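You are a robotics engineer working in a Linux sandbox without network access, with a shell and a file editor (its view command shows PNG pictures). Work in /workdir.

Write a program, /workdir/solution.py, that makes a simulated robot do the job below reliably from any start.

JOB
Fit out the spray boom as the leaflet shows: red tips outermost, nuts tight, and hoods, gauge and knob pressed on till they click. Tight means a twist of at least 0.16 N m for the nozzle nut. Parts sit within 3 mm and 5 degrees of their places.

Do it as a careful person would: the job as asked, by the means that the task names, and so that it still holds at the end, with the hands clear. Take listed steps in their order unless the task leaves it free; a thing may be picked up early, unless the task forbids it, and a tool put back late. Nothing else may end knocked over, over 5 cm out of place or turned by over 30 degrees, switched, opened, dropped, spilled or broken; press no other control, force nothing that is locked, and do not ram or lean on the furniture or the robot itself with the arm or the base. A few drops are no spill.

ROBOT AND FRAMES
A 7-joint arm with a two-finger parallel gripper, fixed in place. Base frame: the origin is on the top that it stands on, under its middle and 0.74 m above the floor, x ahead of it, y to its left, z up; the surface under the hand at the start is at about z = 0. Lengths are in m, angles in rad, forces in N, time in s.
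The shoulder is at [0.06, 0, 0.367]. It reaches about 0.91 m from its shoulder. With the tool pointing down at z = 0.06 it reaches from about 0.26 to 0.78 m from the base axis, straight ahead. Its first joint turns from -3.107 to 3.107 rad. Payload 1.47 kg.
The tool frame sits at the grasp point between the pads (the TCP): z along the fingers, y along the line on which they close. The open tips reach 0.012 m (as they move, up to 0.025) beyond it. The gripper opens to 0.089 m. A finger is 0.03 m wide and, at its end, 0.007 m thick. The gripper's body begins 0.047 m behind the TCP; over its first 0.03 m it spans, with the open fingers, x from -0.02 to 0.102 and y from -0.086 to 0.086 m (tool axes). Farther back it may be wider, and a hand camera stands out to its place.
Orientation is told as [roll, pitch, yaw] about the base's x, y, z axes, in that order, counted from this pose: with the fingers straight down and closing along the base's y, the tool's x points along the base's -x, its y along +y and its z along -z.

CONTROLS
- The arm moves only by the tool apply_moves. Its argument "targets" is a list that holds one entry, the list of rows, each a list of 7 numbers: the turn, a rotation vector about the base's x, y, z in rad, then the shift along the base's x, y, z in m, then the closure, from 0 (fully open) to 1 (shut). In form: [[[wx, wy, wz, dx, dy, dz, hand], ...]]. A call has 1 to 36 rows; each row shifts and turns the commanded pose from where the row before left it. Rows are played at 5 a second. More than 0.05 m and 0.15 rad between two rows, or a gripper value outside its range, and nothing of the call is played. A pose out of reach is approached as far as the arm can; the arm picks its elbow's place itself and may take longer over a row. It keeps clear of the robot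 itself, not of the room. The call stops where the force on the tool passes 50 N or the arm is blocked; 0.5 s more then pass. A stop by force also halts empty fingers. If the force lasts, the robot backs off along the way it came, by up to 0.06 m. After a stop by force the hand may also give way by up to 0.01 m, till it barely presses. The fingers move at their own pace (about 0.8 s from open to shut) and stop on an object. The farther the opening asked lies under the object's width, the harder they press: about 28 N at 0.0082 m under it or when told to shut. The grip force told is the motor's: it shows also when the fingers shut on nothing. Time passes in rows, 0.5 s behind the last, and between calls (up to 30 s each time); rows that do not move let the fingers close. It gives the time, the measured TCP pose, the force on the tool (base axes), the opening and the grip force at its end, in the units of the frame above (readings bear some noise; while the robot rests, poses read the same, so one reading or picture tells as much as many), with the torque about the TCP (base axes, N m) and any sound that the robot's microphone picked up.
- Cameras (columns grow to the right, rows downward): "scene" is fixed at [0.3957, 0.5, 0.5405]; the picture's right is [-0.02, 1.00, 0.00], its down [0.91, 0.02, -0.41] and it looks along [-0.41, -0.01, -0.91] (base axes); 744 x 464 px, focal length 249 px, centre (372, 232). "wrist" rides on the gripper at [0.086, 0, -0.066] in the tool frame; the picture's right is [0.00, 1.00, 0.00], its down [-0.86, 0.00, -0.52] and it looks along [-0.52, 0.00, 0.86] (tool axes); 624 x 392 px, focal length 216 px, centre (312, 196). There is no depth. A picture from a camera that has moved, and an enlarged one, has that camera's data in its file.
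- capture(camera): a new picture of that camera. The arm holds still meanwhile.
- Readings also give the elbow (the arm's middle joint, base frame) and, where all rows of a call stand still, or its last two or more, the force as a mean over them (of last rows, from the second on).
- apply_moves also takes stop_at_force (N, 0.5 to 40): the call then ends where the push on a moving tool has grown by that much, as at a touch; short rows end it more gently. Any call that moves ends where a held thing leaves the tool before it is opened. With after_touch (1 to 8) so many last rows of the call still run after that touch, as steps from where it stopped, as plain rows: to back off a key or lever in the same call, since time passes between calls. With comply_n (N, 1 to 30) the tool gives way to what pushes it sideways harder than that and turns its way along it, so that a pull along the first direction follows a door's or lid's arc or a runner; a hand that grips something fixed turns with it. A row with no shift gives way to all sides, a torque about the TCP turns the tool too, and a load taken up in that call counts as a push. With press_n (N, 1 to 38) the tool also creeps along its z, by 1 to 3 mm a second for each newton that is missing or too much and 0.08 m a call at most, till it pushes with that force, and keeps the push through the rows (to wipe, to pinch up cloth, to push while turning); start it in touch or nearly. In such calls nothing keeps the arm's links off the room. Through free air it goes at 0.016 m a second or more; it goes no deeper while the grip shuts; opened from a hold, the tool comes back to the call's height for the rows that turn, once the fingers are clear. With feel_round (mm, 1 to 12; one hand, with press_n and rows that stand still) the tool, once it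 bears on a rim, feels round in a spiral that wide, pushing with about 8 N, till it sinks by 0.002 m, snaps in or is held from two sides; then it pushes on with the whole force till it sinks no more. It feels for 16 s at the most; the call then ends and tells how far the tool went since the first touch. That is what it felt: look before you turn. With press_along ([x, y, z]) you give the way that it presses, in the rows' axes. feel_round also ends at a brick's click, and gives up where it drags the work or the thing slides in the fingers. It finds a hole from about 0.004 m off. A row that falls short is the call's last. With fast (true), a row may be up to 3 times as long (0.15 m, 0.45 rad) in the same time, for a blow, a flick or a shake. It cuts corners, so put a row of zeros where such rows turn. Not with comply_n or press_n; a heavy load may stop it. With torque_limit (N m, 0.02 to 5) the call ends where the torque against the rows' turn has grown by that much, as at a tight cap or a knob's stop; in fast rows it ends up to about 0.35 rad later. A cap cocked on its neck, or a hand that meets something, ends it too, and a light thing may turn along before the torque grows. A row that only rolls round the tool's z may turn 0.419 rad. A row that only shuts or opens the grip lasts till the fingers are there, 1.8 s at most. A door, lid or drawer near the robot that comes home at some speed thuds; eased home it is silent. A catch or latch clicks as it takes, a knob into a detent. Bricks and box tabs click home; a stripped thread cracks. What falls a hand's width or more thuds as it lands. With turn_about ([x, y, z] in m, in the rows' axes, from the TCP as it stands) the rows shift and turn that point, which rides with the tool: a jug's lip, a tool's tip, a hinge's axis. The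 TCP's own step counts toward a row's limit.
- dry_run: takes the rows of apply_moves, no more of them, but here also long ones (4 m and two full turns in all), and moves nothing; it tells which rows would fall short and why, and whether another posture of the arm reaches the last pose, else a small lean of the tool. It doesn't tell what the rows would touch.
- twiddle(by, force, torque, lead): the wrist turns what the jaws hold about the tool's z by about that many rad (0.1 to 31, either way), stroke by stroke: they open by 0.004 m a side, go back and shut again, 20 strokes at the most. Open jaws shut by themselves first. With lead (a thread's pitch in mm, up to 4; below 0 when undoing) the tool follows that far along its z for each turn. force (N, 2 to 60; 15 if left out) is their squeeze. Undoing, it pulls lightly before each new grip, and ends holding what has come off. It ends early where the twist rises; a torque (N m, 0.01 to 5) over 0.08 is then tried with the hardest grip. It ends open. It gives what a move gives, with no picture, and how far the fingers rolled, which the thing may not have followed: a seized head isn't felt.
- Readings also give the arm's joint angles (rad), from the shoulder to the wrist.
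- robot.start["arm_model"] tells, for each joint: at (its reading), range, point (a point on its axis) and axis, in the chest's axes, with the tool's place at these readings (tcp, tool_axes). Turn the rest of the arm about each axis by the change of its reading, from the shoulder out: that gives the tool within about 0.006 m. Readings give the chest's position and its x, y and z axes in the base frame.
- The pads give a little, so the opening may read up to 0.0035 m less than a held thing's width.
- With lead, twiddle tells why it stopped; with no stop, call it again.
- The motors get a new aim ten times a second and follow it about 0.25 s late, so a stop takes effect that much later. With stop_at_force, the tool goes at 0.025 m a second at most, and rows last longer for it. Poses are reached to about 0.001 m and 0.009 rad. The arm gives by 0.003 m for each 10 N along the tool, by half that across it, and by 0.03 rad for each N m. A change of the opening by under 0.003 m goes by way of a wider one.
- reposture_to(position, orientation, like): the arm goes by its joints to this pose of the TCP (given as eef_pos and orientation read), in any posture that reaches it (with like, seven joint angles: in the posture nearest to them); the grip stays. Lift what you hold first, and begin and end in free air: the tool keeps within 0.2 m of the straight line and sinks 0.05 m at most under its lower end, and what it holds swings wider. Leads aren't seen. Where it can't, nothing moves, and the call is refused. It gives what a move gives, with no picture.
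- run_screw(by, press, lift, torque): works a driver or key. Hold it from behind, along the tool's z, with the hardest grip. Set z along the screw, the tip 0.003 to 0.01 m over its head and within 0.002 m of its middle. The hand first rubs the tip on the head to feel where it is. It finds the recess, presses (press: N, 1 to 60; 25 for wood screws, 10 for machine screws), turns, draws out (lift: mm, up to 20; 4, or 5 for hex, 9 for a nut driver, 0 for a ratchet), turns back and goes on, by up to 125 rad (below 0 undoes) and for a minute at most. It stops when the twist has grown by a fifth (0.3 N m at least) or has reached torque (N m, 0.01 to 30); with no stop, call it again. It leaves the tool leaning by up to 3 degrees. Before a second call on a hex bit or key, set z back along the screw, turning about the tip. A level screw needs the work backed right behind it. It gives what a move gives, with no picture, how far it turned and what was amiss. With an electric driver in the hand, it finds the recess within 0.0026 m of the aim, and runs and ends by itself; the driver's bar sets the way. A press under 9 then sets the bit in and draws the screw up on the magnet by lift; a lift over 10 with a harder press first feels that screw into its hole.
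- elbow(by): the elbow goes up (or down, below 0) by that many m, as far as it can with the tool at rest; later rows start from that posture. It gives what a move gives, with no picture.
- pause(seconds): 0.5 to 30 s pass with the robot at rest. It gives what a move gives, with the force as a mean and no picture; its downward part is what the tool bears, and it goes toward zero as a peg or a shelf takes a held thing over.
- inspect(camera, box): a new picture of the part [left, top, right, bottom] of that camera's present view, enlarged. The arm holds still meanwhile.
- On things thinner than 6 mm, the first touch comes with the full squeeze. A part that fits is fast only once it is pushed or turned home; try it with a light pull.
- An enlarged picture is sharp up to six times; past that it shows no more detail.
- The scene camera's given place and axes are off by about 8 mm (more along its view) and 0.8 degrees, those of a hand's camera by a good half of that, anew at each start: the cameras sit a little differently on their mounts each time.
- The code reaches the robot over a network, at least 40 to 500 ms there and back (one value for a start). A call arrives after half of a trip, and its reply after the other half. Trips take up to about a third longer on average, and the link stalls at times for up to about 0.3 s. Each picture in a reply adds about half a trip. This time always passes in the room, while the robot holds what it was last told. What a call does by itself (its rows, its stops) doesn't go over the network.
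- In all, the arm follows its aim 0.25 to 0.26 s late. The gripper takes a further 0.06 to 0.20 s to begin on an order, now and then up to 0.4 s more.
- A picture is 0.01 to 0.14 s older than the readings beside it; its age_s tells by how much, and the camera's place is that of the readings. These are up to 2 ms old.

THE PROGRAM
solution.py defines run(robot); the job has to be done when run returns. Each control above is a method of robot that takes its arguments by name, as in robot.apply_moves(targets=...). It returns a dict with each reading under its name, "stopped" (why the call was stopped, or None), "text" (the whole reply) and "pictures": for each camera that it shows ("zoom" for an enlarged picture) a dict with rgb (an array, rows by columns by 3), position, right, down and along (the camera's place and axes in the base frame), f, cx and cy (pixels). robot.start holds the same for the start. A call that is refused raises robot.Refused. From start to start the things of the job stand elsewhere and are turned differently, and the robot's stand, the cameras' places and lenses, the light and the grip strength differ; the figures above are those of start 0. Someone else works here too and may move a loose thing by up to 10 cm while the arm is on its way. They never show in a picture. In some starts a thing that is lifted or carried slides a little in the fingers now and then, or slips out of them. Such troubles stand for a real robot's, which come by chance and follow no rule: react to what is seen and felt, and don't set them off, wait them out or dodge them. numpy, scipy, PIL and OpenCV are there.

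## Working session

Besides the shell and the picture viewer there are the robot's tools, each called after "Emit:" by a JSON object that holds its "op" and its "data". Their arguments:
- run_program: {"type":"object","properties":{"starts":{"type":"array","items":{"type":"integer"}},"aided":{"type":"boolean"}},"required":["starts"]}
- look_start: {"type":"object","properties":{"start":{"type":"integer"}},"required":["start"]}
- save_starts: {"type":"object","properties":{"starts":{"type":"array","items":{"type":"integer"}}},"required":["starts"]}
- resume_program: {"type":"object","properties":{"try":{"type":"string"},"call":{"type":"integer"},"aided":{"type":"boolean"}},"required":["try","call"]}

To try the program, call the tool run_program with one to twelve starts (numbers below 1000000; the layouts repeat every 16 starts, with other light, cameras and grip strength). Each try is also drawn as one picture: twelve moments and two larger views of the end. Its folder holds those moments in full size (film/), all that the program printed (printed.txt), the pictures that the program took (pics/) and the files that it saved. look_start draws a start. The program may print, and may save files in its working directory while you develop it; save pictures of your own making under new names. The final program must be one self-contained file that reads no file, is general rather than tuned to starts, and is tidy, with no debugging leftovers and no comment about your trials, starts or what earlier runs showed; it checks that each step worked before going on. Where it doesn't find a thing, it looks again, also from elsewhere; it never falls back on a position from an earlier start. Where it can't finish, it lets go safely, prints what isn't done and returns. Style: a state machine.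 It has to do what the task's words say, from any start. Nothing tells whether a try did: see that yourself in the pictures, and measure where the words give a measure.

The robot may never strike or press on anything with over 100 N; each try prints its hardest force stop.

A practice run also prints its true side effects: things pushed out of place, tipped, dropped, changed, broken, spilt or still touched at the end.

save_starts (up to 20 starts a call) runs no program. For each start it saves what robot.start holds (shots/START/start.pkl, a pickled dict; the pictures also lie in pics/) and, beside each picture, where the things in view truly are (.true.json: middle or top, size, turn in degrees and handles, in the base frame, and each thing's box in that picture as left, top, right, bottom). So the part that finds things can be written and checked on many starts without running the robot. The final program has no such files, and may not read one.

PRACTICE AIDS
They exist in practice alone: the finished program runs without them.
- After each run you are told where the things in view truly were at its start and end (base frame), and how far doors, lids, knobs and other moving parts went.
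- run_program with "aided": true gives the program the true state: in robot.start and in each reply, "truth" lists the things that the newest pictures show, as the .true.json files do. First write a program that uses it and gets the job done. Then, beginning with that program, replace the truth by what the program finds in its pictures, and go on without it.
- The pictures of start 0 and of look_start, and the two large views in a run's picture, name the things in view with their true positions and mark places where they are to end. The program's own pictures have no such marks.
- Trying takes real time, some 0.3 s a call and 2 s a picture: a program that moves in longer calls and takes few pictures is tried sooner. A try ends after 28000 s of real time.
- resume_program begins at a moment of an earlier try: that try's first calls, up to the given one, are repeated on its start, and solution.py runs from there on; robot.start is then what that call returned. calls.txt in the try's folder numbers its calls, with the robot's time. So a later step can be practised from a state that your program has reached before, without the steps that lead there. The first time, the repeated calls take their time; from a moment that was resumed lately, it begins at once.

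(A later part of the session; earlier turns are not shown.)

```bash
cd /workdir && cat src/j_job.py
```

```text
# ---------------------------------------------------------------- the job

NOZZLE_SEATS = [f"nozzle {n}" for n in (1, 2, 3, 4)]
LEAFLET = {STRAINER: NOZZLE_SEATS, RED_TIP: NOZZLE_SEATS[::3], BLUE_TIP: NOZZLE_SEATS[1:3], NUT: NOZZLE_SEATS,
           HOOD: NOZZLE_SEATS, GAUGE: ["tee"], KNOB: ["tap"]}
STEPS = [(kind, seat) for kind, seats in LEAFLET.items() for seat in seats]
ATTEMPTS_PER_STEP = 14
SQUEEZE = 0.008         # how far under a part's width the fingers are asked to close
LIGHT_TOUCH, FIRM_TOUCH, SNAP_FORCE = 4, 8, 25
NUT_TORQUE, NUT_PITCH = 0.25, 2
NUDGES = [0.55 * MM * np.sqrt(n) * level(2.4 * n) for n in range(16)]   # a widening spiral


class Job:
    """The state machine: each state is a method that gives the next one."""

    def __init__(self, robot):
        self.scene = robot.start["pictures"]["scene"]
        self.bench = Bench()
        self.arm = Arm(robot)
        self.eye = Eye(robot, self.arm)
        self.pilot = Pilot(self.arm, self.eye, self.bench, Kinematics(robot.start))
        self.scout = Scout(self.eye, self.pilot, self.bench)
        self.planner = Planner(self.pilot)
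        self.troubles = (Unable, robot.Refused)
        self.done = set()
        self.attempts = 0       # since the last step was done
        self.searches = self.inspections = 0
        self.kind = self.part = self.goal = self.hold = self.stance = None
        self.last_seen = None   # where a part went missing

    def run(self):
        state = self.locate
        while state:
            DEBUG("==", state.__name__)
            try:
                state = state()
            except self.troubles as trouble:
                DEBUG("TROUBLE", repr(trouble), self.arm.pose.p, self.arm.gap)
                print(f"{state.__name__}: {trouble}")
                self.attempts += 1
                state = None if state == self.finish else self.recover
            if state and self.attempts > 2 * ATTEMPTS_PER_STEP:
                state = self.finish
        missing = [f"{kind.name} on {seat}" for kind, seat in STEPS if (kind, seat) not in self.done]
        print("Not done: " + ", ".join(missing) if missing else "The boom is fitted out.")

    def open_seats(self, kind):
        return [seat for seat in LEAFLET[kind] if (kind, seat) not in self.done]

    def seated(self, kind, seat, foot):
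        return Part(kind, self.bench.seat(seat, foot + kind.height / 2), seat=seat)

    def hover(self, stance):
        """Go to above a stance, and make sure that the way down is in reach."""
        self.stance, pose = stance, stance.pose.shifted(sum(stance.way))
        self.pilot.travel(self.pilot.route_to(pose, stance.joints, self.hold.part if self.arm.holding else None))
        if not self.arm.can_follow(stance.pose):
            raise Unable("the place is out of reach")

    def descend(self, short=0.0):
        """Go gently down to the stance, or to so much above it; tells whether something was touched on the way."""
        pose, way = self.stance.pose, self.stance.way
        poses = [pose.shifted(shift) for shift in (*way[:-1], short * UP)]
        return any(self.arm.line(pose, step=0.004, touch=LIGHT_TOUCH) for pose in poses)

    def rise(self):
        for shift in self.stance.way if self.stance else [HOVER * UP]:
            self.arm.line(self.arm.aim.shifted(shift), step=0.01)

    # ---- getting to know the bench

    def locate(self):
        """Find the boom, and calibrate the hand camera on the rack beside it."""
        self.arm.line(self.arm.aim.shifted(max(0, 0.34 - self.arm.aim.p[2]) * UP), step=0.03)
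        if not self.scout.find_boom(self.scene):
            raise Unable("the boom is not to be seen")
        for place, along, roll in (((-0.115, 0.1), 0.1, 2.4), ((-0.03, 0.16), 0.08, 0.8),
                                   ((-0.115, 0.05), 0.12, -0.8), ((-0.1, 0.14), 0.06, -2.4)):
            self.scout.views += self.scout.look_from([*place, 0.24], [-0.115, along, 0], roll)
        if self.scout.calibrate() < 3:
            raise Unable("the rack is not to be seen")
        self.scout.table = table_colour(self.scout.views, self.bench)
        return self.survey

    def survey(self):
        """Find the leaflet and the loose parts, and measure the seats."""
        bench, scout = self.bench, self.scout
        views = scout.look_from([0.06, 0.15, 0.36], [0.1, 0.15, 0]) + scout.look_from([0.06, -0.1, 0.36], [0.1, -0.15, 0])
        bench.leaflet = find_leaflet(views, bench) if views else None
        scout.views += views
        self.last_seen = bench.boom.out([-0.1, 0, 0])
        scout.search(self.last_seen, lambda covered: covered > 0.25 and all(len(bench.loose(k)) >= k.count for k in KINDS),
                     seen_already=list(scout.views))
        scout.calibrate()
        for seat in SEATS:
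            scout.measure_seat(seat, scout.from_two_sides(bench.stack(seat)[0]))
        DEBUG_KEEP("map", bench, self.eye.mount_error, scout.table)
        return self.choose

    # ---- getting a part

    def choose(self):
        """Take the leaflet's next step."""
        DEBUG_STATE(self)
        self.kind = next((kind for kind in LEAFLET if self.open_seats(kind)), None)
        self.attempts += 1
        self.hold, self.stance, self.arm.sounds = None, None, ""
        if self.attempts > ATTEMPTS_PER_STEP:
            return self.finish
        if self.kind is None:
            return self.inspect
        DEBUG("STEP", self.kind.name, self.open_seats(self.kind), self.attempts)
        for seat in self.open_seats(self.kind):
            self.part = self.bench.stack(seat)[-1]
            if self.part.kind is self.kind:
                return self.examine_seat
        return self.examine if self.all_there() else self.search

    def all_there(self):
        return len(self.bench.loose(self.kind)) >= len(self.open_seats(self.kind))

    def search(self):
        """Look for a missing part, from another height each time."""
        self.searches += 1
        self.scout.search(self.last_seen, lambda _: self.all_there(), (0.21, 0.28)[self.searches % 2])
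        if not self.bench.loose(self.kind):
            self.attempts += 4
        return self.examine

    def examine(self):
        """Measure the step's parts, take the most awkward one while most seats are open, and measure its neighbours."""
        def measure_all(parts):
            for part in parts:
                if not part.measured and part in self.bench.parts and not self.scout.study(part):
                    self.forget(part)

        measure_all(self.bench.loose(self.kind))
        self.part = part = min((part for part in self.bench.loose(self.kind) if part.measured), default=None,
                               key=lambda part: 2 * part.failures - part.tilt)
        if part:
            measure_all([other for other in self.bench.loose()
                         if np.linalg.norm(other.middle - part.middle) < other.kind.span + part.kind.span + 0.025])
        return self.plan if part in self.bench.parts and part.measured else self.choose

    def forget(self, part):
        DEBUG_PRINT("forget", part.kind.name, part.middle.round(3))
        self.last_seen = part.middle
        if part in self.bench.parts:
            self.bench.parts.remove(part)

    def plans(self, part):
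        """The part's way to a seat; else a way to open table that leads on; else one for what is in the way; else any."""
        planner, kind = self.planner, part.kind
        seats = sorted((self.seated(kind, seat, max(kind.home, kind.rim - 0.012)) for seat in self.open_seats(kind)),
                       key=lambda goal: np.linalg.norm(goal.middle - part.middle))
        yield from planner.plans(part, seats)
        rests = list(planner.resting_places(part))
        aside = list(planner.plans(part, rests))
        yield from (plan for plan in aside if planner.leads_on(plan, seats))
        for other in planner.in_the_way(part, seats if aside else seats + rests[::4]):
            if other.measured or self.scout.study(other):
                yield from planner.plans(other, planner.resting_places(other))
        yield from aside
        yield from planner.plans(part, [rest for rest in rests if rest.tilt < 0.01], rough=True)

    def plan(self):
        plan = next(self.plans(self.part), None)
        if plan is None:
            self.part.failures, self.part.measured = self.part.failures + 1, False
            raise Unable("no way to grip the part")
        self.part, self.goal, self.hold, self.stance = plan.part, plan.goal, plan.hold, plan.pick
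        DEBUG_PLAN(self)
        return self.approach

    def approach(self):
        """Go to above the part, and see that it and the things round it are still where they were."""
        part, stance, planned = self.part, self.stance, self.part.middle
        self.arm.grip(stance.opening)
        self.hover(stance)
        part.measured = self.scout.confirm(part, STANDING if part.tilt < 0.01 else freedom(1, 0.2, 0.02))
        self.scout.take_stock(self.eye.look())
        stance.pose = stance.pose.shifted(part.middle - planned)
        if not part.measured or self.planner.spare_room(stance.pose, stance.opening, [part]) < -0.15:
            DEBUG_PRINT("changed", part.kind.name, part.measured)
            return self.choose
        return self.pick

    def pick(self):
        """Close the fingers on the part and lift it."""
        arm, part, stance, hold = self.arm, self.part, self.stance, self.hold
        if self.descend() and np.linalg.norm(arm.pose.p - stance.pose.p) > 2 * MM:
            raise Unable("something is under the fingers")
        arm.settle(stance.pose, 0.7 * MM)
        DEBUG("pick miss", (arm.pose.p - stance.pose.p) * 1000)
        arm.grip(hold.width - hold.slack - SQUEEZE)
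        DEBUG("gap", arm.gap, hold.width, (arm.pose.p - stance.pose.p) * 1000)
        if not -0.0035 - hold.slack < arm.gap - hold.width < 0.0015:
            raise Unable("the part is not between the fingers")
        hold.part = Part(part.kind, arm.pose.into(part.middle) * [1, 0, 1], hold.part.axis)
        self.bench.parts.remove(part)
        arm.holding = hold.width - hold.slack
        self.rise()
        return self.carry

    # ---- fitting it

    def carry(self):
        """Take the part to above its goal."""
        stance = self.planner.stance(self.goal, self.hold.squared())
        if stance is None:
            raise Unable("no room for the hand")
        self.hover(stance)
        return self.align if self.goal.seat else self.set_down

    def align(self):
        """See whether the part has slid in the fingers and where the seat is, and bring them in line."""
        arm, bench, goal = self.arm, self.bench, self.goal
        held, top = self.hold.part.out_of(arm.pose), bench.stack(goal.seat)[-1]
        view = self.eye.look_at((held.middle + top.middle) / 2, held.kind.span + 0.028)
        DEBUG_HELD(self, held)
        fit, score = measure([Edges(view, bench, [])], [held], 0.006, freedom(2.5, 2.5, 0.04))
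        DEBUG_KEEP("held", fit, [Edges(view, self.bench, [])], score, held)
        DEBUG("in hand", (fit.at(0) - held.at(0)) @ arm.pose.R * 1000, score, DEBUG_TRUTH(fit))
        if score > FAIR_FIT:
            slide = (fit.at(0) - held.at(0)) @ arm.pose.R * [1, 0, 1]
            belief = slide @ slide / (slide @ slide + (3.5 * held.kind.roughness) ** 2)
            self.hold.part = self.hold.part.shifted(belief * slide)
        bench.parts.append(held)
        self.scout.measure_seat(goal.seat, [Edges(view, bench, [top])])
        bench.parts.remove(held)
        goal.middle = bench.seat(goal.seat, goal.middle[2])
        axes = self.stance.pose.R
        self.stance.pose = Pose(goal.middle - axes @ self.hold.squared().part.middle, axes)
        return self.insert

    def insert(self):
        """Lower the part into its seat; where it catches on the rim, try again a little aside."""
        arm, kind, foot = self.arm, self.kind, self.hold.part.at(0)

        def lower(pose, height, step, force):
            """Take the part's foot toward a height; gives the height that it gets to."""
            arm.line(pose.shifted((height - pose.out(foot)[2]) * UP), step=step, touch=force)
            DEBUG("foot", height, arm.pose.out(foot)[2], (arm.pose.p - self.stance.pose.p)[:2] * 1000, arm.reply["force"])
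            return arm.pose.out(foot)[2]

        lower(self.stance.pose, max(thing.top for thing in self.bench.stack(self.goal.seat)) + 0.007, 0.004, LIGHT_TOUCH)
        for nudge in NUDGES:
            pose = self.stance.pose.shifted(nudge)
            lower(pose, kind.rim + 0.003, 0.002, kind.touch)
            if lower(pose, kind.rim - 0.0035, 0.0006, kind.touch) > kind.rim - 0.0014:
                continue
            beyond, force = (0.008, SNAP_FORCE) if kind.fitting == "snap" else (0.002, LIGHT_TOUCH)
            if lower(pose, kind.home - beyond, 0.0015, force) < (kind.rim + kind.home) / 2 or kind.fitting == "screw":
                DEBUG_NUDGE(kind, nudge)
                return self.release
        raise Unable("the part does not go in")

    def set_down(self):
        self.descend(short=0.008)
        self.arm.line(self.stance.pose.shifted(-0.006 * UP), step=0.0008, touch=2)
        return self.release

    def release(self):
        part = self.part
        part.become(self.hold.part.out_of(self.arm.pose), measured=False)
        part.seat = self.goal.seat
        self.bench.parts.append(part)
        self.hold = None
        self.arm.let_go(self.stance.opening)
        self.rise()
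        return self.check if part.seat else self.choose

    def sits_square(self):
        offset = self.part.at(0) - self.bench.seat(self.part.seat, self.kind.rim)
        DEBUG("judge", offset * 1000, np.degrees(self.part.tilt))
        return np.linalg.norm(offset[:2]) < 0.004 and offset[2] < 0.002 and self.part.tilt < 0.17

    def check(self):
        """A quick look whether the part has stayed on its seat."""
        home = self.seated(self.kind, self.part.seat, self.kind.home)
        there = self.scout.confirm(self.part, freedom(0.7, 2, 0.02), [home])
        return self.fasten if there and self.sits_square() else self.examine_seat

    def examine_seat(self):
        """A close look at the seat. A part that is only perched on it counts as loose again."""
        if not self.scout.study_on_seat(self.part):
            self.forget(self.part)
        elif self.sits_square():
            return self.fasten
        DEBUG_PRINT("not seated", self.kind.name)
        self.part.seat = None
        return self.choose

    def fasten(self):
        part, kind = self.part, self.kind
        part.become(self.seated(kind, part.seat, np.clip(part.at(0)[2], kind.home, kind.rim - 0.002)))
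        return self.tighten if kind.fitting == "screw" else self.accept if "snap" in self.arm.sounds else self.press

    def stand_over(self, height, gap):
        """Go to above the seated part, to bring the finger ends to this height on it. The hand leans only if it must."""
        for lean in np.radians([0, 2, -2, 4, -4, 7, -7]):
            axis = slanted(lean)
            held = Part(self.kind, finger_reach(gap) * UP + (self.kind.height / 2 - height) * axis, axis)
            if stance := self.planner.stance(self.part, Hold(held, gap)):
                self.hover(stance)
                return stance
        raise Unable("no room for the hand")

    def tighten(self):
        arm = self.arm
        stance = self.stand_over(0.006, self.kind.bands[0, 2])
        arm.grip(stance.opening)
        if self.descend():
            raise Unable("something is under the fingers")
        arm.settle(stance.pose, 0.6 * MM)
        tight = any(arm.screw(26, NUT_TORQUE, NUT_PITCH) for _ in range(3))
        self.rise()
        if not tight:
            raise Unable("the nut does not get tight")
        return self.press

    def press(self):
        """Press the part home with the finger ends, and feel how high it then stands."""
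        arm, kind = self.arm, self.kind
        gap = 0.002 if kind.fitting == "push" else kind.bands[0, 2] - 0.0095
        pose = self.stand_over(kind.height + 0.012, gap).pose
        arm.grip(gap)
        home = kind.home + kind.height + finger_reach(gap)
        if not self.descend():
            arm.line(pose.shifted((home - 0.011 - pose.p[2]) * UP), step=0.0015,
                     touch=SNAP_FORCE if kind.fitting == "snap" else FIRM_TOUCH)
        proud = arm.pose.p[2] - home
        DEBUG("proud", proud * 1000, arm.reply["force"])
        self.rise()
        if abs(proud) > 0.0022:
            raise Unable("the part is not at its height")
        return self.accept

    def accept(self):
        self.part.become(self.seated(self.kind, self.part.seat, self.kind.home))
        self.done.add((self.kind, self.part.seat))
        self.attempts = 0
        return self.choose

    # ---- trouble, and the end

    def recover(self):
        """Get clear after trouble. A part that is still held is put on open table."""
        arm = self.arm
        if self.stance:
            self.planner.failed.append(self.stance.pose)
        if not arm.holding and self.hold:
            if self.part in self.bench.parts:
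                self.part.failures, self.part.measured = self.part.failures + 1, False
            else:
                self.last_seen = arm.pose.p
                if self.goal.seat and np.linalg.norm((arm.pose.p - self.goal.middle)[:2]) < 0.04:
                    self.bench.parts.append(self.goal)
            self.hold = None
            arm.let_go(max(arm.gap, self.stance.opening))
        if arm.pose.p[2] < 0.17:
            self.rise()
        if not arm.holding:
            return self.choose if self.last_seen is not None else self.locate
        self.hold.askew = 0
        rests = self.planner.resting_places(self.hold.part.out_of(arm.pose))
        self.goal = next((rest for rest in rests if self.planner.stance(rest, self.hold)), self.goal)
        return self.carry

    def inspect(self):
        """A last look at every seat."""
        for seat in SEATS:
            top = self.bench.stack(seat)[-1]
            if self.pilot.watch(top, 0.21, (0.5, 0.3)) and not self.scout.confirm(top, STANDING):
                self.done.discard((top.kind, seat))
        self.inspections += 1
        return self.finish if len(self.done) == len(STEPS) or self.inspections > 2 else self.choose

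    def finish(self):
        """Put down what may still be held, and take the hand away."""
        arm = self.arm
        if arm.holding:
            arm.line(arm.aim.shifted(-arm.aim.p[2] * UP), step=0.004, touch=LIGHT_TOUCH)
            arm.let_go(arm.holding + 0.01)
        arm.line(arm.aim.shifted(max(0, 0.22 - arm.aim.p[2]) * UP))
        return None


def run(robot):
    robot = DEBUG_ROBOT(robot)
    Job(robot).run()
```

```bash
cd /workdir && cat src/h_scout.py src/e_find.py; cat dev/lib.py dev/t38.py dev/x_drop.py dev/dbg.py dev/mk.sh
```

```text
# ---------------------------------------------------------------- looking round

GOOD_FIT = 0.62
FAIR_FIT = 0.48
STANDING = freedom(3, 0.01, 1e-4)
LYING = freedom(3, 2, 0.15)


def likelihood(found):
    """A fit's score, less a little where the part is not upright: such a guess has more ways to fit by chance."""
    part, score = found
    return score - 0.05 * (part.tilt > 0.03)


class Scout:
    """Moves the camera about and keeps the knowledge of the bench up to date."""

    def __init__(self, eye, pilot, bench):
        self.eye, self.pilot, self.bench = eye, pilot, bench
        self.views = []
        self.table = None

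    def look_from(self, place, target, roll=None):
        """A list with the picture from a place given in the boom's frame; empty if it is out of reach."""
        boom = self.bench.boom
        return [self.eye.look()] if self.pilot.point_camera(boom.out(place), boom.out(target), roll) else []

    def overviews(self, scene):
        yield View(scene, camera_of(scene))
        for bearing in (0, 0.9, -0.9, 1.8, -1.8):
            if self.pilot.point_camera(0.42 * level(bearing) + 0.46 * UP, 0.36 * level(bearing)):
                yield self.eye.look()

    def find_boom(self, scene):
        """Guess the cradle's place from an overview, and confirm it from straight above."""
        for overview in self.overviews(scene):
            guess, _ = find_cradle(overview, (0.1, 0), 0.6, np.radians(np.arange(0, 360, 5)), 0.008)
            self.bench.place_boom(guess)
            for view in self.look_from([-0.02, 0.04, 0.4], [-0.02, 0.04, 0]):
                frame, clearness = find_cradle(view, guess.p, 0.07, guess.yaw + np.radians(np.arange(-6, 7)), 0.003)
                DEBUG("cradle", frame.p, frame.yaw, clearness)
                if clearness > 0.6:
                    self.bench.place_boom(frame)
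                    self.views = [view]
                    return True
            self.bench.boom, self.bench.parts = None, []
        return False

    def calibrate(self):
        """Fit the camera's mount to all views so far; gives the number of views that agree."""
        self.eye.mount_error, frame, agreeing = calibrate(self.views, self.bench.boom, self.eye.mount_error)
        self.bench.place_boom(frame)
        return agreeing

    def plainly_shown(self, view, points, without=()):
        """Which points a picture shows steeply from above, with nothing in front of them."""
        return (view.shows(points, 20) & (unit(view.camera.p - points)[:, 2] > 0.75) & ~view.behind_hand(points, 8 * MM)
                & ~self.bench.hides(view.camera.p, points, without))

    def take_stock(self, view):
        """Bring the list of loose parts up to date with a picture."""
        unmatched = self.bench.loose()
        for seen in find_parts(view, self.bench, self.table):
            sight = unit(seen.middle - view.camera.p)
            misses = {known: np.linalg.norm(np.cross(known.middle - seen.middle, sight))
                      for known in self.bench.loose() if known.kind.colour == seen.kind.colour}
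            known = min(misses, key=misses.get, default=None)
            if known is None or misses[known] > max(known.kind.span, seen.kind.span) + 5 * MM:
                self.bench.parts.append(seen)
                continue
            unmatched = [part for part in unmatched if part is not known]
            plain = self.plainly_shown(view, seen.skin() + 2 * MM * UP, [known]).mean() > 0.9
            if (plain or seen.kind.span > known.kind.span) and (not known.measured or misses[known] > 0.6 * known.kind.span):
                known.become(seen, measured=False)
        for part in unmatched:
            if self.plainly_shown(view, part.skin() + 2 * MM * UP, [part]).all() and not part.measured:
                self.bench.parts.remove(part)

    def search(self, near, enough, height=0.33, seen_already=()):
        """Look over the table, outward from a place, till enough(distance of the nearest unseen spot) holds."""
        bench = self.bench
        cells = bench.boom.out(table_grid((0, 0), 0.68, 0.02, 0.02).reshape(-1, 3))
        cells = cells[bench.on_table(cells) & (bench.distance(cells, bench.loose()) > 0.006)
                      & (np.linalg.norm(cells, axis=1) < 0.9) & (unit(cells)[:, 0] > -0.5)]
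        for view in seen_already:
            self.take_stock(view)
            cells = cells[~self.plainly_shown(view, cells, bench.loose())]
        while len(cells) and not enough(np.linalg.norm(cells - near, axis=1).min()):
            first = cells[np.linalg.norm(cells - near, axis=1).argmin()]
            around = cells[np.linalg.norm(cells - first, axis=1) < 0.45 * height]
            target = around[np.linalg.norm(around - around.mean(0), axis=1).argmin()]
            if self.pilot.watch(Part(RED_TIP, target), height, (0, 0.35, 0.6)):
                view = self.eye.look()
                self.take_stock(view)
                self.views.append(view)
                cells = cells[~self.plainly_shown(view, cells, bench.loose())]
            cells = cells[np.linalg.norm(cells - target, axis=1) > 0.05]
            DEBUG("search", bench.boom.into(target), len(cells), [len(bench.loose(k)) for k in KINDS])

    def edges_of(self, part):
        return Edges(self.eye.look_at(part.middle, part.kind.span + 0.015), self.bench, [part])

    def from_two_sides(self, part, first=()):
        """Close pictures of a part from above and from aside; the first may be there already."""
        edges = list(first)
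        for slants in ((0, 0.3, 0.55), (0.6, 0.8, 0.4))[len(edges):]:
            if self.pilot.watch(part, 0.21, slants, [e.view.camera.p for e in edges]):
                edges.append(self.edges_of(part))
        if not edges:
            raise Unable("no place to look from")
        return edges

    def best_fit(self, edges, guesses, spread, leeway, keep=3):
        """The best fitting guess and its score, which is lowered where the part's colour is missing."""
        fit, score = measure(edges, guesses, spread, leeway, keep)
        if isinstance(fit.kind, Kind):
            shares = [colour_mask(e.view, fit.kind.colour, self.table)[silhouette(e.view, fit)] for e in edges]
            score *= min(1, max(share.sum() / max(len(share), 1) for share in shares) / 0.25)
        DEBUG("fit", getattr(fit.kind, "name", "post"), len(edges), fit.middle, score, DEBUG_TRUTH(fit))
        DEBUG_KEEP("fit", fit, edges, score)
        return fit, score

    def study(self, part):
        """Measure how a loose part stands or lies; tells whether it is there."""
        if not self.pilot.watch(part, 0.21, (0, 0.3, 0.55, 0.8)):
            raise Unable("no place to look from")
        self.take_stock(self.eye.look())
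        if part not in self.bench.parts:
            return False
        edges = self.from_two_sides(part, [self.edges_of(part)])
        floors = self.bench.floors(part)
        fit, score = self.best_fit(edges, resting_guesses(part.kind, part.middle, floors[:3:2], [0]), 0.014, STANDING)
        for kind in sorted((kind for kind in KINDS if kind.colour == part.kind.colour), key=lambda kind: kind is not part.kind):
            if score < (GOOD_FIT if kind is part.kind else FAIR_FIT):
                guesses = resting_guesses(kind, part.middle, floors, [0, *kind.tilts])
                fit, score = max((fit, score), self.best_fit(edges, guesses, 0.014, LYING, 8), key=likelihood)
        if score > FAIR_FIT:
            part.become(fit, measured=fit.kind is part.kind)
        return score > FAIR_FIT

    def study_on_seat(self, part):
        """Measure how a part sits or is perched on its seat; tells whether it is there."""
        kind, place, edges = part.kind, self.bench.seat(part.seat), self.from_two_sides(part)
        floors = np.arange(kind.home, 0.083, 0.005)
        fit, score = self.best_fit(edges, resting_guesses(kind, place, floors, [0]), 0.003, freedom(1, 3, 0.01))
        if score < GOOD_FIT:
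            perched = self.best_fit(edges, resting_guesses(kind, place, floors, [0, 0.3, 0.6]), 0.008, LYING, 8)
            fit, score = max((fit, score), perched, key=likelihood)
        if score > FAIR_FIT:
            part.become(fit)
        return score > FAIR_FIT

    def confirm(self, part, leeway, others=()):
        """Measure a part anew from where the camera is; tells whether it is as thought, or like one of the others."""
        fit, score = self.best_fit([self.edges_of(part)], [part, *others], 0.003, leeway)
        if score > FAIR_FIT:
            part.become(fit)
        return score > FAIR_FIT

    def measure_seat(self, seat, edges, leeway=STANDING):
        """Correct a seat's place by the uppermost thing on it."""
        top = self.bench.stack(seat)[-1]
        fit, score = self.best_fit(edges, [top], 0.002, leeway)
        DEBUG("seat", seat, (fit.middle - top.middle) * 1000)
        if score > FAIR_FIT:
            self.bench.shift_seat(seat, fit.middle - top.middle)
        return score > FAIR_FIT


# ---------------------------------------------------------------- finding things by their colour

def table_colour(views, bench):
    """The table's colour, as logarithms; it serves as the white balance."""
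    cells = bench.boom.out(table_grid((-0.1, 0.2), 0.3, 0.015, 0))
    return np.median(np.concatenate([view.sample(view.logs(2), cells)[view.shows(cells)] for view in views]), 0)


def colour_mask(view, colour, table):
    """Which pixels have one of the parts' colours."""
    logs = view.logs(0.7) - table.astype(np.float32)
    redder, yellower = logs[..., 0] - logs[..., 1], logs[..., 1] - logs[..., 2]
    return {"red": (redder - 0.5 * np.maximum(yellower, 0) > 0.33) & (logs[..., 0] > -1.3),
            "blue": (redder + yellower < -0.65) & (yellower < -0.3),
            "green": (0.5 * yellower - redder > 0.2) & (redder < -0.1) & (yellower > -0.08),
            "yellow": yellower - 2 * abs(redder - 0.07) > 0.25,
            "white": (redder + yellower < -0.1) & (logs[..., 2] > 0.05)}[colour]


def bright_spots(view):
    blue = view.rgb[..., 2]
    around = cv2.medianBlur(np.maximum(blue, int(0.85 * np.percentile(blue, 60))), 91)
    return view.logs(0.7)[..., 2] - np.log(around + 10.0) > 0.17


def find_leaflet(views, bench):
    """The leaflet's frame, from the white sheet's lower edge and the lower part of its sides."""
    along, up = np.linspace(-0.2, 0.2, 21), np.linspace(0.01, 0.13, 10)
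    edge = np.array([(0, y, 0) for y in along] + [(0, side * 0.21, z) for z in up for side in (-1, 1)])
    inward = np.array([(0, 0, 1)] * len(along) + [(0, -side, 0) for _ in up for side in (-1, 1)])
    lean = turn([0, 1, 0], LEAFLET_LEAN)
    whites = [view.logs(1) @ np.float32([-1, 0, 2]) for view in views]
    best = np.array([0.2, 0.0, 0.0])
    for steps, counts, width in (([0.007, 0.012, 0.04], [12, 22, 8], 0.012), ([0.002, 0.003, 0.01], [5, 5, 5], 0.004)):
        ticks = [middle + step * np.arange(-count, count + 1) for middle, step, count in zip(best, steps, counts)]
        guesses = np.stack(np.meshgrid(*ticks), -1).reshape(-1, 3)
        axes = Rot.from_rotvec(guesses[:, 2:] * UP).as_matrix() @ lean
        inside, outside = (bench.boom.out((edge + side * inward) @ axes.transpose(0, 2, 1) + guesses[:, None] * [1, 1, 0])
                           for side in (width, -width))
        steps_seen, seen = 0, 0.5
        for view, white in zip(views, whites):
            shown = view.shows(inside) & view.shows(outside)
            steps_seen += shown * np.clip((view.sample(white, inside) - view.sample(white, outside)) / 0.2, -1, 1)
            seen += shown
        scores = (steps_seen / seen).mean(1)
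        best = guesses[scores.argmax()]
    DEBUG("leaflet", best, scores.max())
    return Pose(bench.boom.out([*best[:2], 0]), bench.boom.R @ turn(UP, best[2])) if scores.max() > 0.3 else None


def silhouette(view, part):
    """The pixels that a part covers."""
    mask = np.zeros(view.rgb.shape[:2], np.uint8)
    for section in view.pixels(part.skin()).clip(-2000, 2000).reshape(len(part.kind.sections), -1, 2):
        cv2.fillConvexPoly(mask, cv2.convexHull((16 * section).astype(np.int32)), 1, shift=4)
    return mask > 0


def find_parts(view, bench, table):
    """The loose parts that a picture shows from above, roughly placed."""
    def on_open_table(mask):
        points = view.at_height(np.argwhere(mask)[:, ::-1], 0.002)
        hidden = view.behind_hand(points, 2 * MM) | bench.hides(view.camera.p, points, bench.loose(), 5 * MM, wood=False)
        mask[mask] = bench.on_table(points) & ~hidden
        return mask

    def stands_out(blob):
        around = on_open_table(cv2.dilate(blob, np.ones((15, 15))) > cv2.dilate(blob, np.ones((7, 7))))
        blue = view.rgb[..., 2]
        return around.any() and np.percentile(blue[blob > 0], 80) > 1.15 * np.percentile(blue[around], 93)

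    found = []
    for colour in dict.fromkeys(kind.colour for kind in KINDS):
        mask = colour_mask(view, colour, table) & (colour != "white" or bright_spots(view))
        mask = on_open_table(mask).astype(np.uint8)
        mask = cv2.morphologyEx(mask, cv2.MORPH_CLOSE, np.ones((3, 3)))
        for contour in cv2.findContours(mask, cv2.RETR_EXTERNAL, cv2.CHAIN_APPROX_SIMPLE)[0]:
            if cv2.contourArea(contour) > 6:
                blob = cv2.drawContours(np.zeros_like(mask), [contour], 0, 1, cv2.FILLED)
                if colour != "white" or stands_out(blob):
                    found += parts_in_blob(view, np.argwhere(blob)[:, ::-1], [k for k in KINDS if k.colour == colour])
    glints = [part for part in found for other in found if part.kind is STRAINER and other.kind is not STRAINER
              and np.linalg.norm(other.middle - part.middle) < other.kind.span + 2 * MM]
    return [part for part in found if part not in glints]


def parts_in_blob(view, pixels, kinds):
    """Tell from a patch of colour how many parts it is, and whether the small or the large kind."""
    ray = view.at_height(pixels.mean(0), 0.02) - view.camera.p
    area = len(pixels) * (ray @ view.camera.R[:, 2]) ** 3 / np.linalg.norm(ray) / view.f ** 2
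    kind = kinds[-1] if area > 480 * MM ** 2 else kinds[0]
    height = kind.height * (0.95 if kind.colour == "white" else 0.55)

    def part_at(pixels):
        return Part(kind, view.at_height(pixels.mean(0), height) + (kind.height / 2 - height) * UP)

    share = len(pixels) / max(silhouette(view, part_at(pixels)).sum(), 1)
    cut_off = pixels.min() == 0 or (pixels == view.size - 1).any()
    if unit(ray)[2] > -0.62 or cut_off or not (0.1 if kind is STRAINER else 0.25) < share < 3.5:
        return []
    longest = np.linalg.eigh(np.cov(pixels.T))[1][:, 1]
    return [part_at(piece) for piece in np.array_split(pixels[np.argsort(pixels @ longest)], max(1, int(share + 0.35)))]
import sys,glob,json,pickle,os,time
sys.path.insert(0,'/workdir/dev')
from pio import load,save
_src=sorted(glob.glob('/workdir/src/*.py'))
for _f in [_src[0],'/workdir/dev/dbg.py']+_src[1:]:
    exec(compile(open(_f).read(),_f,'exec'),globals())
def start(n): return pickle.load(open(f'/workdir/shots/{n}/start.pkl','rb'))
def yaw_of(f): return np.arctan2(f.R[1,0],f.R[0,0])
NAMES={'gauze strainer':STRAINER,'red spray tip':RED_TIP,'blue spray tip':BLUE_TIP,'nozzle nut':NUT,'drift hood':HOOD,'pressure gauge':GAUGE}
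def truth(n):
    out=[]
    for d in os.listdir('/workdir/shots'):
        if int(d)%16!=n%16: continue
        for f in glob.glob(f'/workdir/shots/{d}/pics/*.true.json'):
            for t in json.load(open(f))['things']:
                k=NAMES.get(t['name'],KNOB if 'knob' in t['name'] else None)
                if k and not any(p.kind is k and np.linalg.norm(p.middle-t['centre'])<.004 for p in out):
                    p=Part(k,np.array(t['centre'])); p.t=t; out.append(p)
    return out
class Fake:
    Refused=KeyError
    def __init__(s,n): s.start=start(n)
_e=Eye(Fake(0),Arm(Fake(0)))
def view(f,me,gap=OPEN_GAP):
    _e.mount_error=me; v=_e.view_of(load(f)); v.gap=gap; return v
def survey(d):
    c=np.load(d+'/cal.npy'); return [view(f,c[:6]) for f in sorted(glob.glob(d+'/pics/*wrist.png'))],Pose.on_table(*c[6:]),c[:6]
SURVEYS={int(x[:-8].split('start')[1]):x[:-8] for x in sorted(glob.glob('/workdir/runs/01[01]_*/cal.npy'))}
def draw(v,parts,size=300,text='',zoom=1.35):
    p=parts[0]; c=v.pixels(p.middle); h=zoom*p.kind.span*v.f/v.camera.into(p.middle)[2]; k=size/2/h
    im=cv2.warpAffine(v.rgb,np.array([[k,0,size/2-k*c[0]],[0,k,size/2-k*c[1]]]),(size,size),flags=cv2.INTER_CUBIC)
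    im=(255*(im/255.)**.75).astype('u1')
    for p,col in zip(parts,[(255,0,255),(0,255,255)]):
        for u in (v.pixels(outline(p,v.camera.p)[0])-c)*k+size/2: cv2.circle(im,tuple((u*16).round().astype(int).tolist()),10,col,-1,cv2.LINE_AA,4)
    cv2.putText(im,text,(2,13),0,.45,(0,0,0),3); cv2.putText(im,text,(2,13),0,.45,(255,255,0)); return im
def sheet(tiles,cols=6,f='v/a.png'):
    tiles=tiles+[tiles[0]*0]*(-len(tiles)%cols); save(f,np.vstack([np.hstack(tiles[i:i+cols]) for i in range(0,len(tiles),cols)]))
def unplain(x):
    if isinstance(x,list): return [unplain(y) for y in x]
    if isinstance(x,dict):
        if 'kind' in x: return Part(globals()[x['kind']],x['middle'],x['axis'],x['seat'])
        if 'R' in x: return Pose(x['p'],x['R'])
        if 'boom' in x:
            b=Bench(); b.boom,b.leaflet,b.parts=unplain(x['boom']),unplain(x['leaflet']),unplain(x['parts']); return b
    return x
def keep(d):
    out=[]
    with open(d+'/keep.pkl','rb') as f:
        while True:
            try: out.append(unplain(list(pickle.load(f))))
            except EOFError: return out
def pics(d): return [None]+sorted([f for f in glob.glob(d+'/pics/*.png') if '/000_' not in f],key=lambda f:int(os.path.basename(f).split('_')[0]))
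def kname(k): return [n for n,v in globals().items() if v is k][0]

def view(f,me,gap=OPEN_GAP):
    p=load(f); c=camera_of(p); return View(p,c,me,_e.tool_for(c),gap)
class Run:
    def __init__(s,d):
        s.d=d; s.K=keep(d); s.P=pics(d); s.pic={k[2]:k for k in s.K if k[1]=='pic'}
        m=[k for k in s.K if k[1]=='map'][0]; s.B,s.me,s.table=m[2:5]
    def view(s,n):
        k=s.pic[n]; v=View(load(s.P[n]),k[3],s.me,k[4],k[5]); t=k[6] or []
        v.truth=t.get('things',[]) if isinstance(t,dict) else t; v.n=n; v.call=k[0]; return v
    def of(s,tag): return [k for k in s.K if k[1]==tag]
    def bench(s,call): return [k for k in s.K if k[1] in('map','state') and k[0]<=call][-1][2]
def job(n,B):
    n=[m for m in (n,n%16) if os.path.exists(f'/workdir/shots/{m}')][0]
    j=Job(Fake(n)); j.bench.__dict__.update(B.__dict__)
    for p in j.bench.parts: p.measured=True
    return j
from lib import *
import cProfile,pstats
r=Run('runs/018_start122')
for b in np.radians([0,60,120,180,240,300]):
    j=job(122,Run('runs/018_start122').bench(9999)); j.kind=RED_TIP; j.done={(RED_TIP,'nozzle 4')}
    j.part=Part(RED_TIP,np.array([.013,.212,.0073]),np.cos(1.815)*UP+np.sin(1.815)*level(b),measured=True); j.bench.parts.append(j.part)
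    t=time.time()
    try: j.plan()
    except Unable as e: print(e)
    print('bearing',round(np.degrees(b)),round(time.time()-t),flush=True)


class DropJob(Job):
    """practice harness: lets the first part of each kind go in mid-air, to exercise the recovery"""
    dropped=None
    def carry(self):
        if self.dropped is None:
            self.dropped=[]; self.rng=np.random.default_rng(int(self.scene['rgb'].sum()))
        if self.goal.seat and self.dropped.count(self.kind)<DROPS.get(self.kind,0) and getattr(self,'step_dropped',-1)!=len(self.done):
            self.dropped.append(self.kind); self.step_dropped=len(self.done); u=self.rng.random()
            if u>.75: Job.carry(self)
            elif u>.3:
                s=self.planner.stance(self.goal,self.hold.squared())
                route=self.pilot.route((self.arm.pose,self.arm.joints),(s.pose.shifted(sum(s.way)),s.joints),hand_points(self.arm.gap,self.hold.part))
                qs=[self.arm.joints]+[q for _,q in route]; i=int(np.argmax([abs(b-a).max() for a,b in zip(qs,qs[1:])]))
                for stop in route[:i]: self.pilot.swing(*stop,self.arm.joints)
                q=qs[i]+self.rng.uniform(.1,.9)*(qs[i+1]-qs[i]); (t,),(R,),_,_=self.pilot.kinematics.forward(q[None]); self.pilot.swing(Pose(t,R),q,self.arm.joints)
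            DEBUG('TESTDROP',self.kind.name,self.bench.boom.into(self.arm.pose.p))
            self.arm.let_go(self.arm.gap+.008); self.arm.grip(self.hold.width-self.hold.slack-SQUEEZE)
            raise Unable('test drop')
        return Job.carry(self)
    def choose(self):
        if self.attempts>=9 and self.kind and not self.arm.holding:
            seat=self.open_seats(self.kind)[-1]; DEBUG_PRINT('GIVE UP',self.kind.name)
            self.done|={s for s in STEPS if s[1]==seat}; self.attempts=0
        return Job.choose(self)
    def inspect(self): return self.finish

DROPS={STRAINER:2,RED_TIP:1,BLUE_TIP:1,NUT:2,HOOD:2,GAUGE:1,KNOB:1}
def run(robot):
    global print
    import builtins; _print=builtins.print
    print=lambda *a: (_print if any(w in str(a) for w in ('GIVE','Not done','fitted')) else lambda *a:0)(*a)
    DropJob(DEBUG_ROBOT(robot)).run()
import time as _time, pickle as _pickle, os as _os
np.set_printoptions(suppress=True, linewidth=200, precision=4)
_OFFLINE=_os.path.exists('/workdir/dev') and _os.getcwd()=='/workdir'
_STATE={'t':0,'calls':0}
def DEBUG(*a):
    a=[round(float(x),4) if isinstance(x,(float,np.floating)) else x for x in a]
    if _OFFLINE: print('  #',*a)
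    else:
        with open('log.txt','a') as f: print(f"[{_STATE['calls']} {_STATE['t']:.0f}]",*a,file=f)
def DEBUG_KEEP(*a):
    if not _OFFLINE:
        with open('keep.pkl','ab') as f: _pickle.dump((_STATE['calls'],*[_plain(x) for x in a]),f)
def _plain(x):
    if isinstance(x,Part): return dict(kind=[n for n,v in globals().items() if v is x.kind][0],middle=x.middle,axis=x.axis,seat=x.seat)
    if isinstance(x,Pose): return dict(p=x.p,R=x.R)
    if isinstance(x,Bench): return dict(boom=_plain(x.boom),leaflet=_plain(x.leaflet),parts=_plain(x.parts))
    if isinstance(x,Edges): return x.view.n
    if isinstance(x,(list,tuple)): return [_plain(y) for y in x]
    return x
class DEBUG_ROBOT:
    def __init__(s,r): s.r=r; s.start=r.start; s.Refused=r.Refused
    def __getattr__(s,n):
        def f(**k):
            _STATE['calls']+=1
            r=getattr(s.r,n)(**k); _STATE['t']=r.get('t',_STATE['t'])
            for p in (r.get('pictures') or {}).values(): p['call']=_STATE['pics']=_STATE.get('pics',0)+1
            if r.get('pictures'): _STATE['truth']=r.get('truth')
            if r.get('heard') or (r.get('stopped') and 'as much as was asked' not in r['stopped']): DEBUG('  >',n,r.get('stopped'),r.get('heard'))
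            return r
        return f
def DEBUG_TRUTH(part):
    t=_STATE.get('truth') or []
    if isinstance(t,dict): t=t.get('things',[])
    t=[x for x in t if 'centre' in x and getattr(part.kind,'name','?').split()[-1] in x['name']]
    if not t: return ''
    x=min(t,key=lambda x:np.linalg.norm(part.middle-x['centre']))
    return f"err {((part.middle-x['centre'])*1000).round(1)} tilt {np.degrees(part.tilt):.0f}/{x['tilt']}"
def DEBUG_VIEW(v,p):
    v.n=p.get('call')
    if v.n: DEBUG_KEEP('pic',v.n,v.told,v.tool,v.gap,_STATE.get('truth'))
def DEBUG_PRINT(*a):
    DEBUG('!!',*a); print(f"[{_STATE['calls']}]",*a)
def DEBUG_STATE(j):
    DEBUG_KEEP('state',j.bench,j.eye.mount_error,j.scout.table,[STEPS.index(s) for s in j.done])
def DEBUG_PLAN(j):
    h,s=j.hold,j.stance; a=h.part.axis
    DEBUG(f"PLAN {j.part.kind.name} -> {j.goal.seat or j.goal.middle} tilt {np.degrees(j.part.tilt):.0f}->{np.degrees(j.goal.tilt):.0f} slant {np.degrees(np.arctan2(a[0],-a[2])):.0f} foot {(h.part.at(0)-[0,0,finger_reach(h.width)]).round(4)*1e3} hc {h.cost:.2f} lean {np.degrees(np.arccos(-s.pose.R[2,2])):.0f} play {(s.opening-h.width)*1e3:.0f} cost {s.cost:.2f}")
    if not j.goal.seat: DEBUG_PRINT('relocate',j.part.kind.name,round(np.degrees(j.part.tilt)),round(np.degrees(j.goal.tilt)))
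def DEBUG_HELD(j,g):
    t=_STATE.get('truth') or []
    if isinstance(t,dict): t=t.get('things',[])
    t=[x for x in t if 'centre' in x and g.kind.name.split()[-1] in x['name']]
    if t:
        x=min(t,key=lambda x:np.linalg.norm(g.middle-x['centre'])); d=(x['centre']-g.middle)@j.arm.pose.R*1000
        DEBUG('HELD true-guess (tool)',d.round(1),'tilt',x['tilt'])
        if np.linalg.norm(d)>1.8 or abs(x['tilt']-np.degrees(g.tilt))>3: DEBUG_PRINT('held off',g.kind.name,d.round(1),x['tilt'])
def DEBUG_NUDGE(k,n):
    i=round((np.linalg.norm(n)/.00055)**2)
    if i>1: DEBUG_PRINT('nudges',k.name,i)
def DEBUG_SWING(a,b):
    DEBUG_KEEP('swing',a,b)
    if abs(a-b).max()>.5: DEBUG('OTHER POSTURE',a.round(2),b.round(2))
#!/bin/bash
# usage: mk.sh [extra.py]  -> debug build
cd /workdir; cat src/a_head.py dev/dbg.py src/[b-z]_*.py $1 > solution.py; python -m py_compile solution.py
python dev/names.py
```

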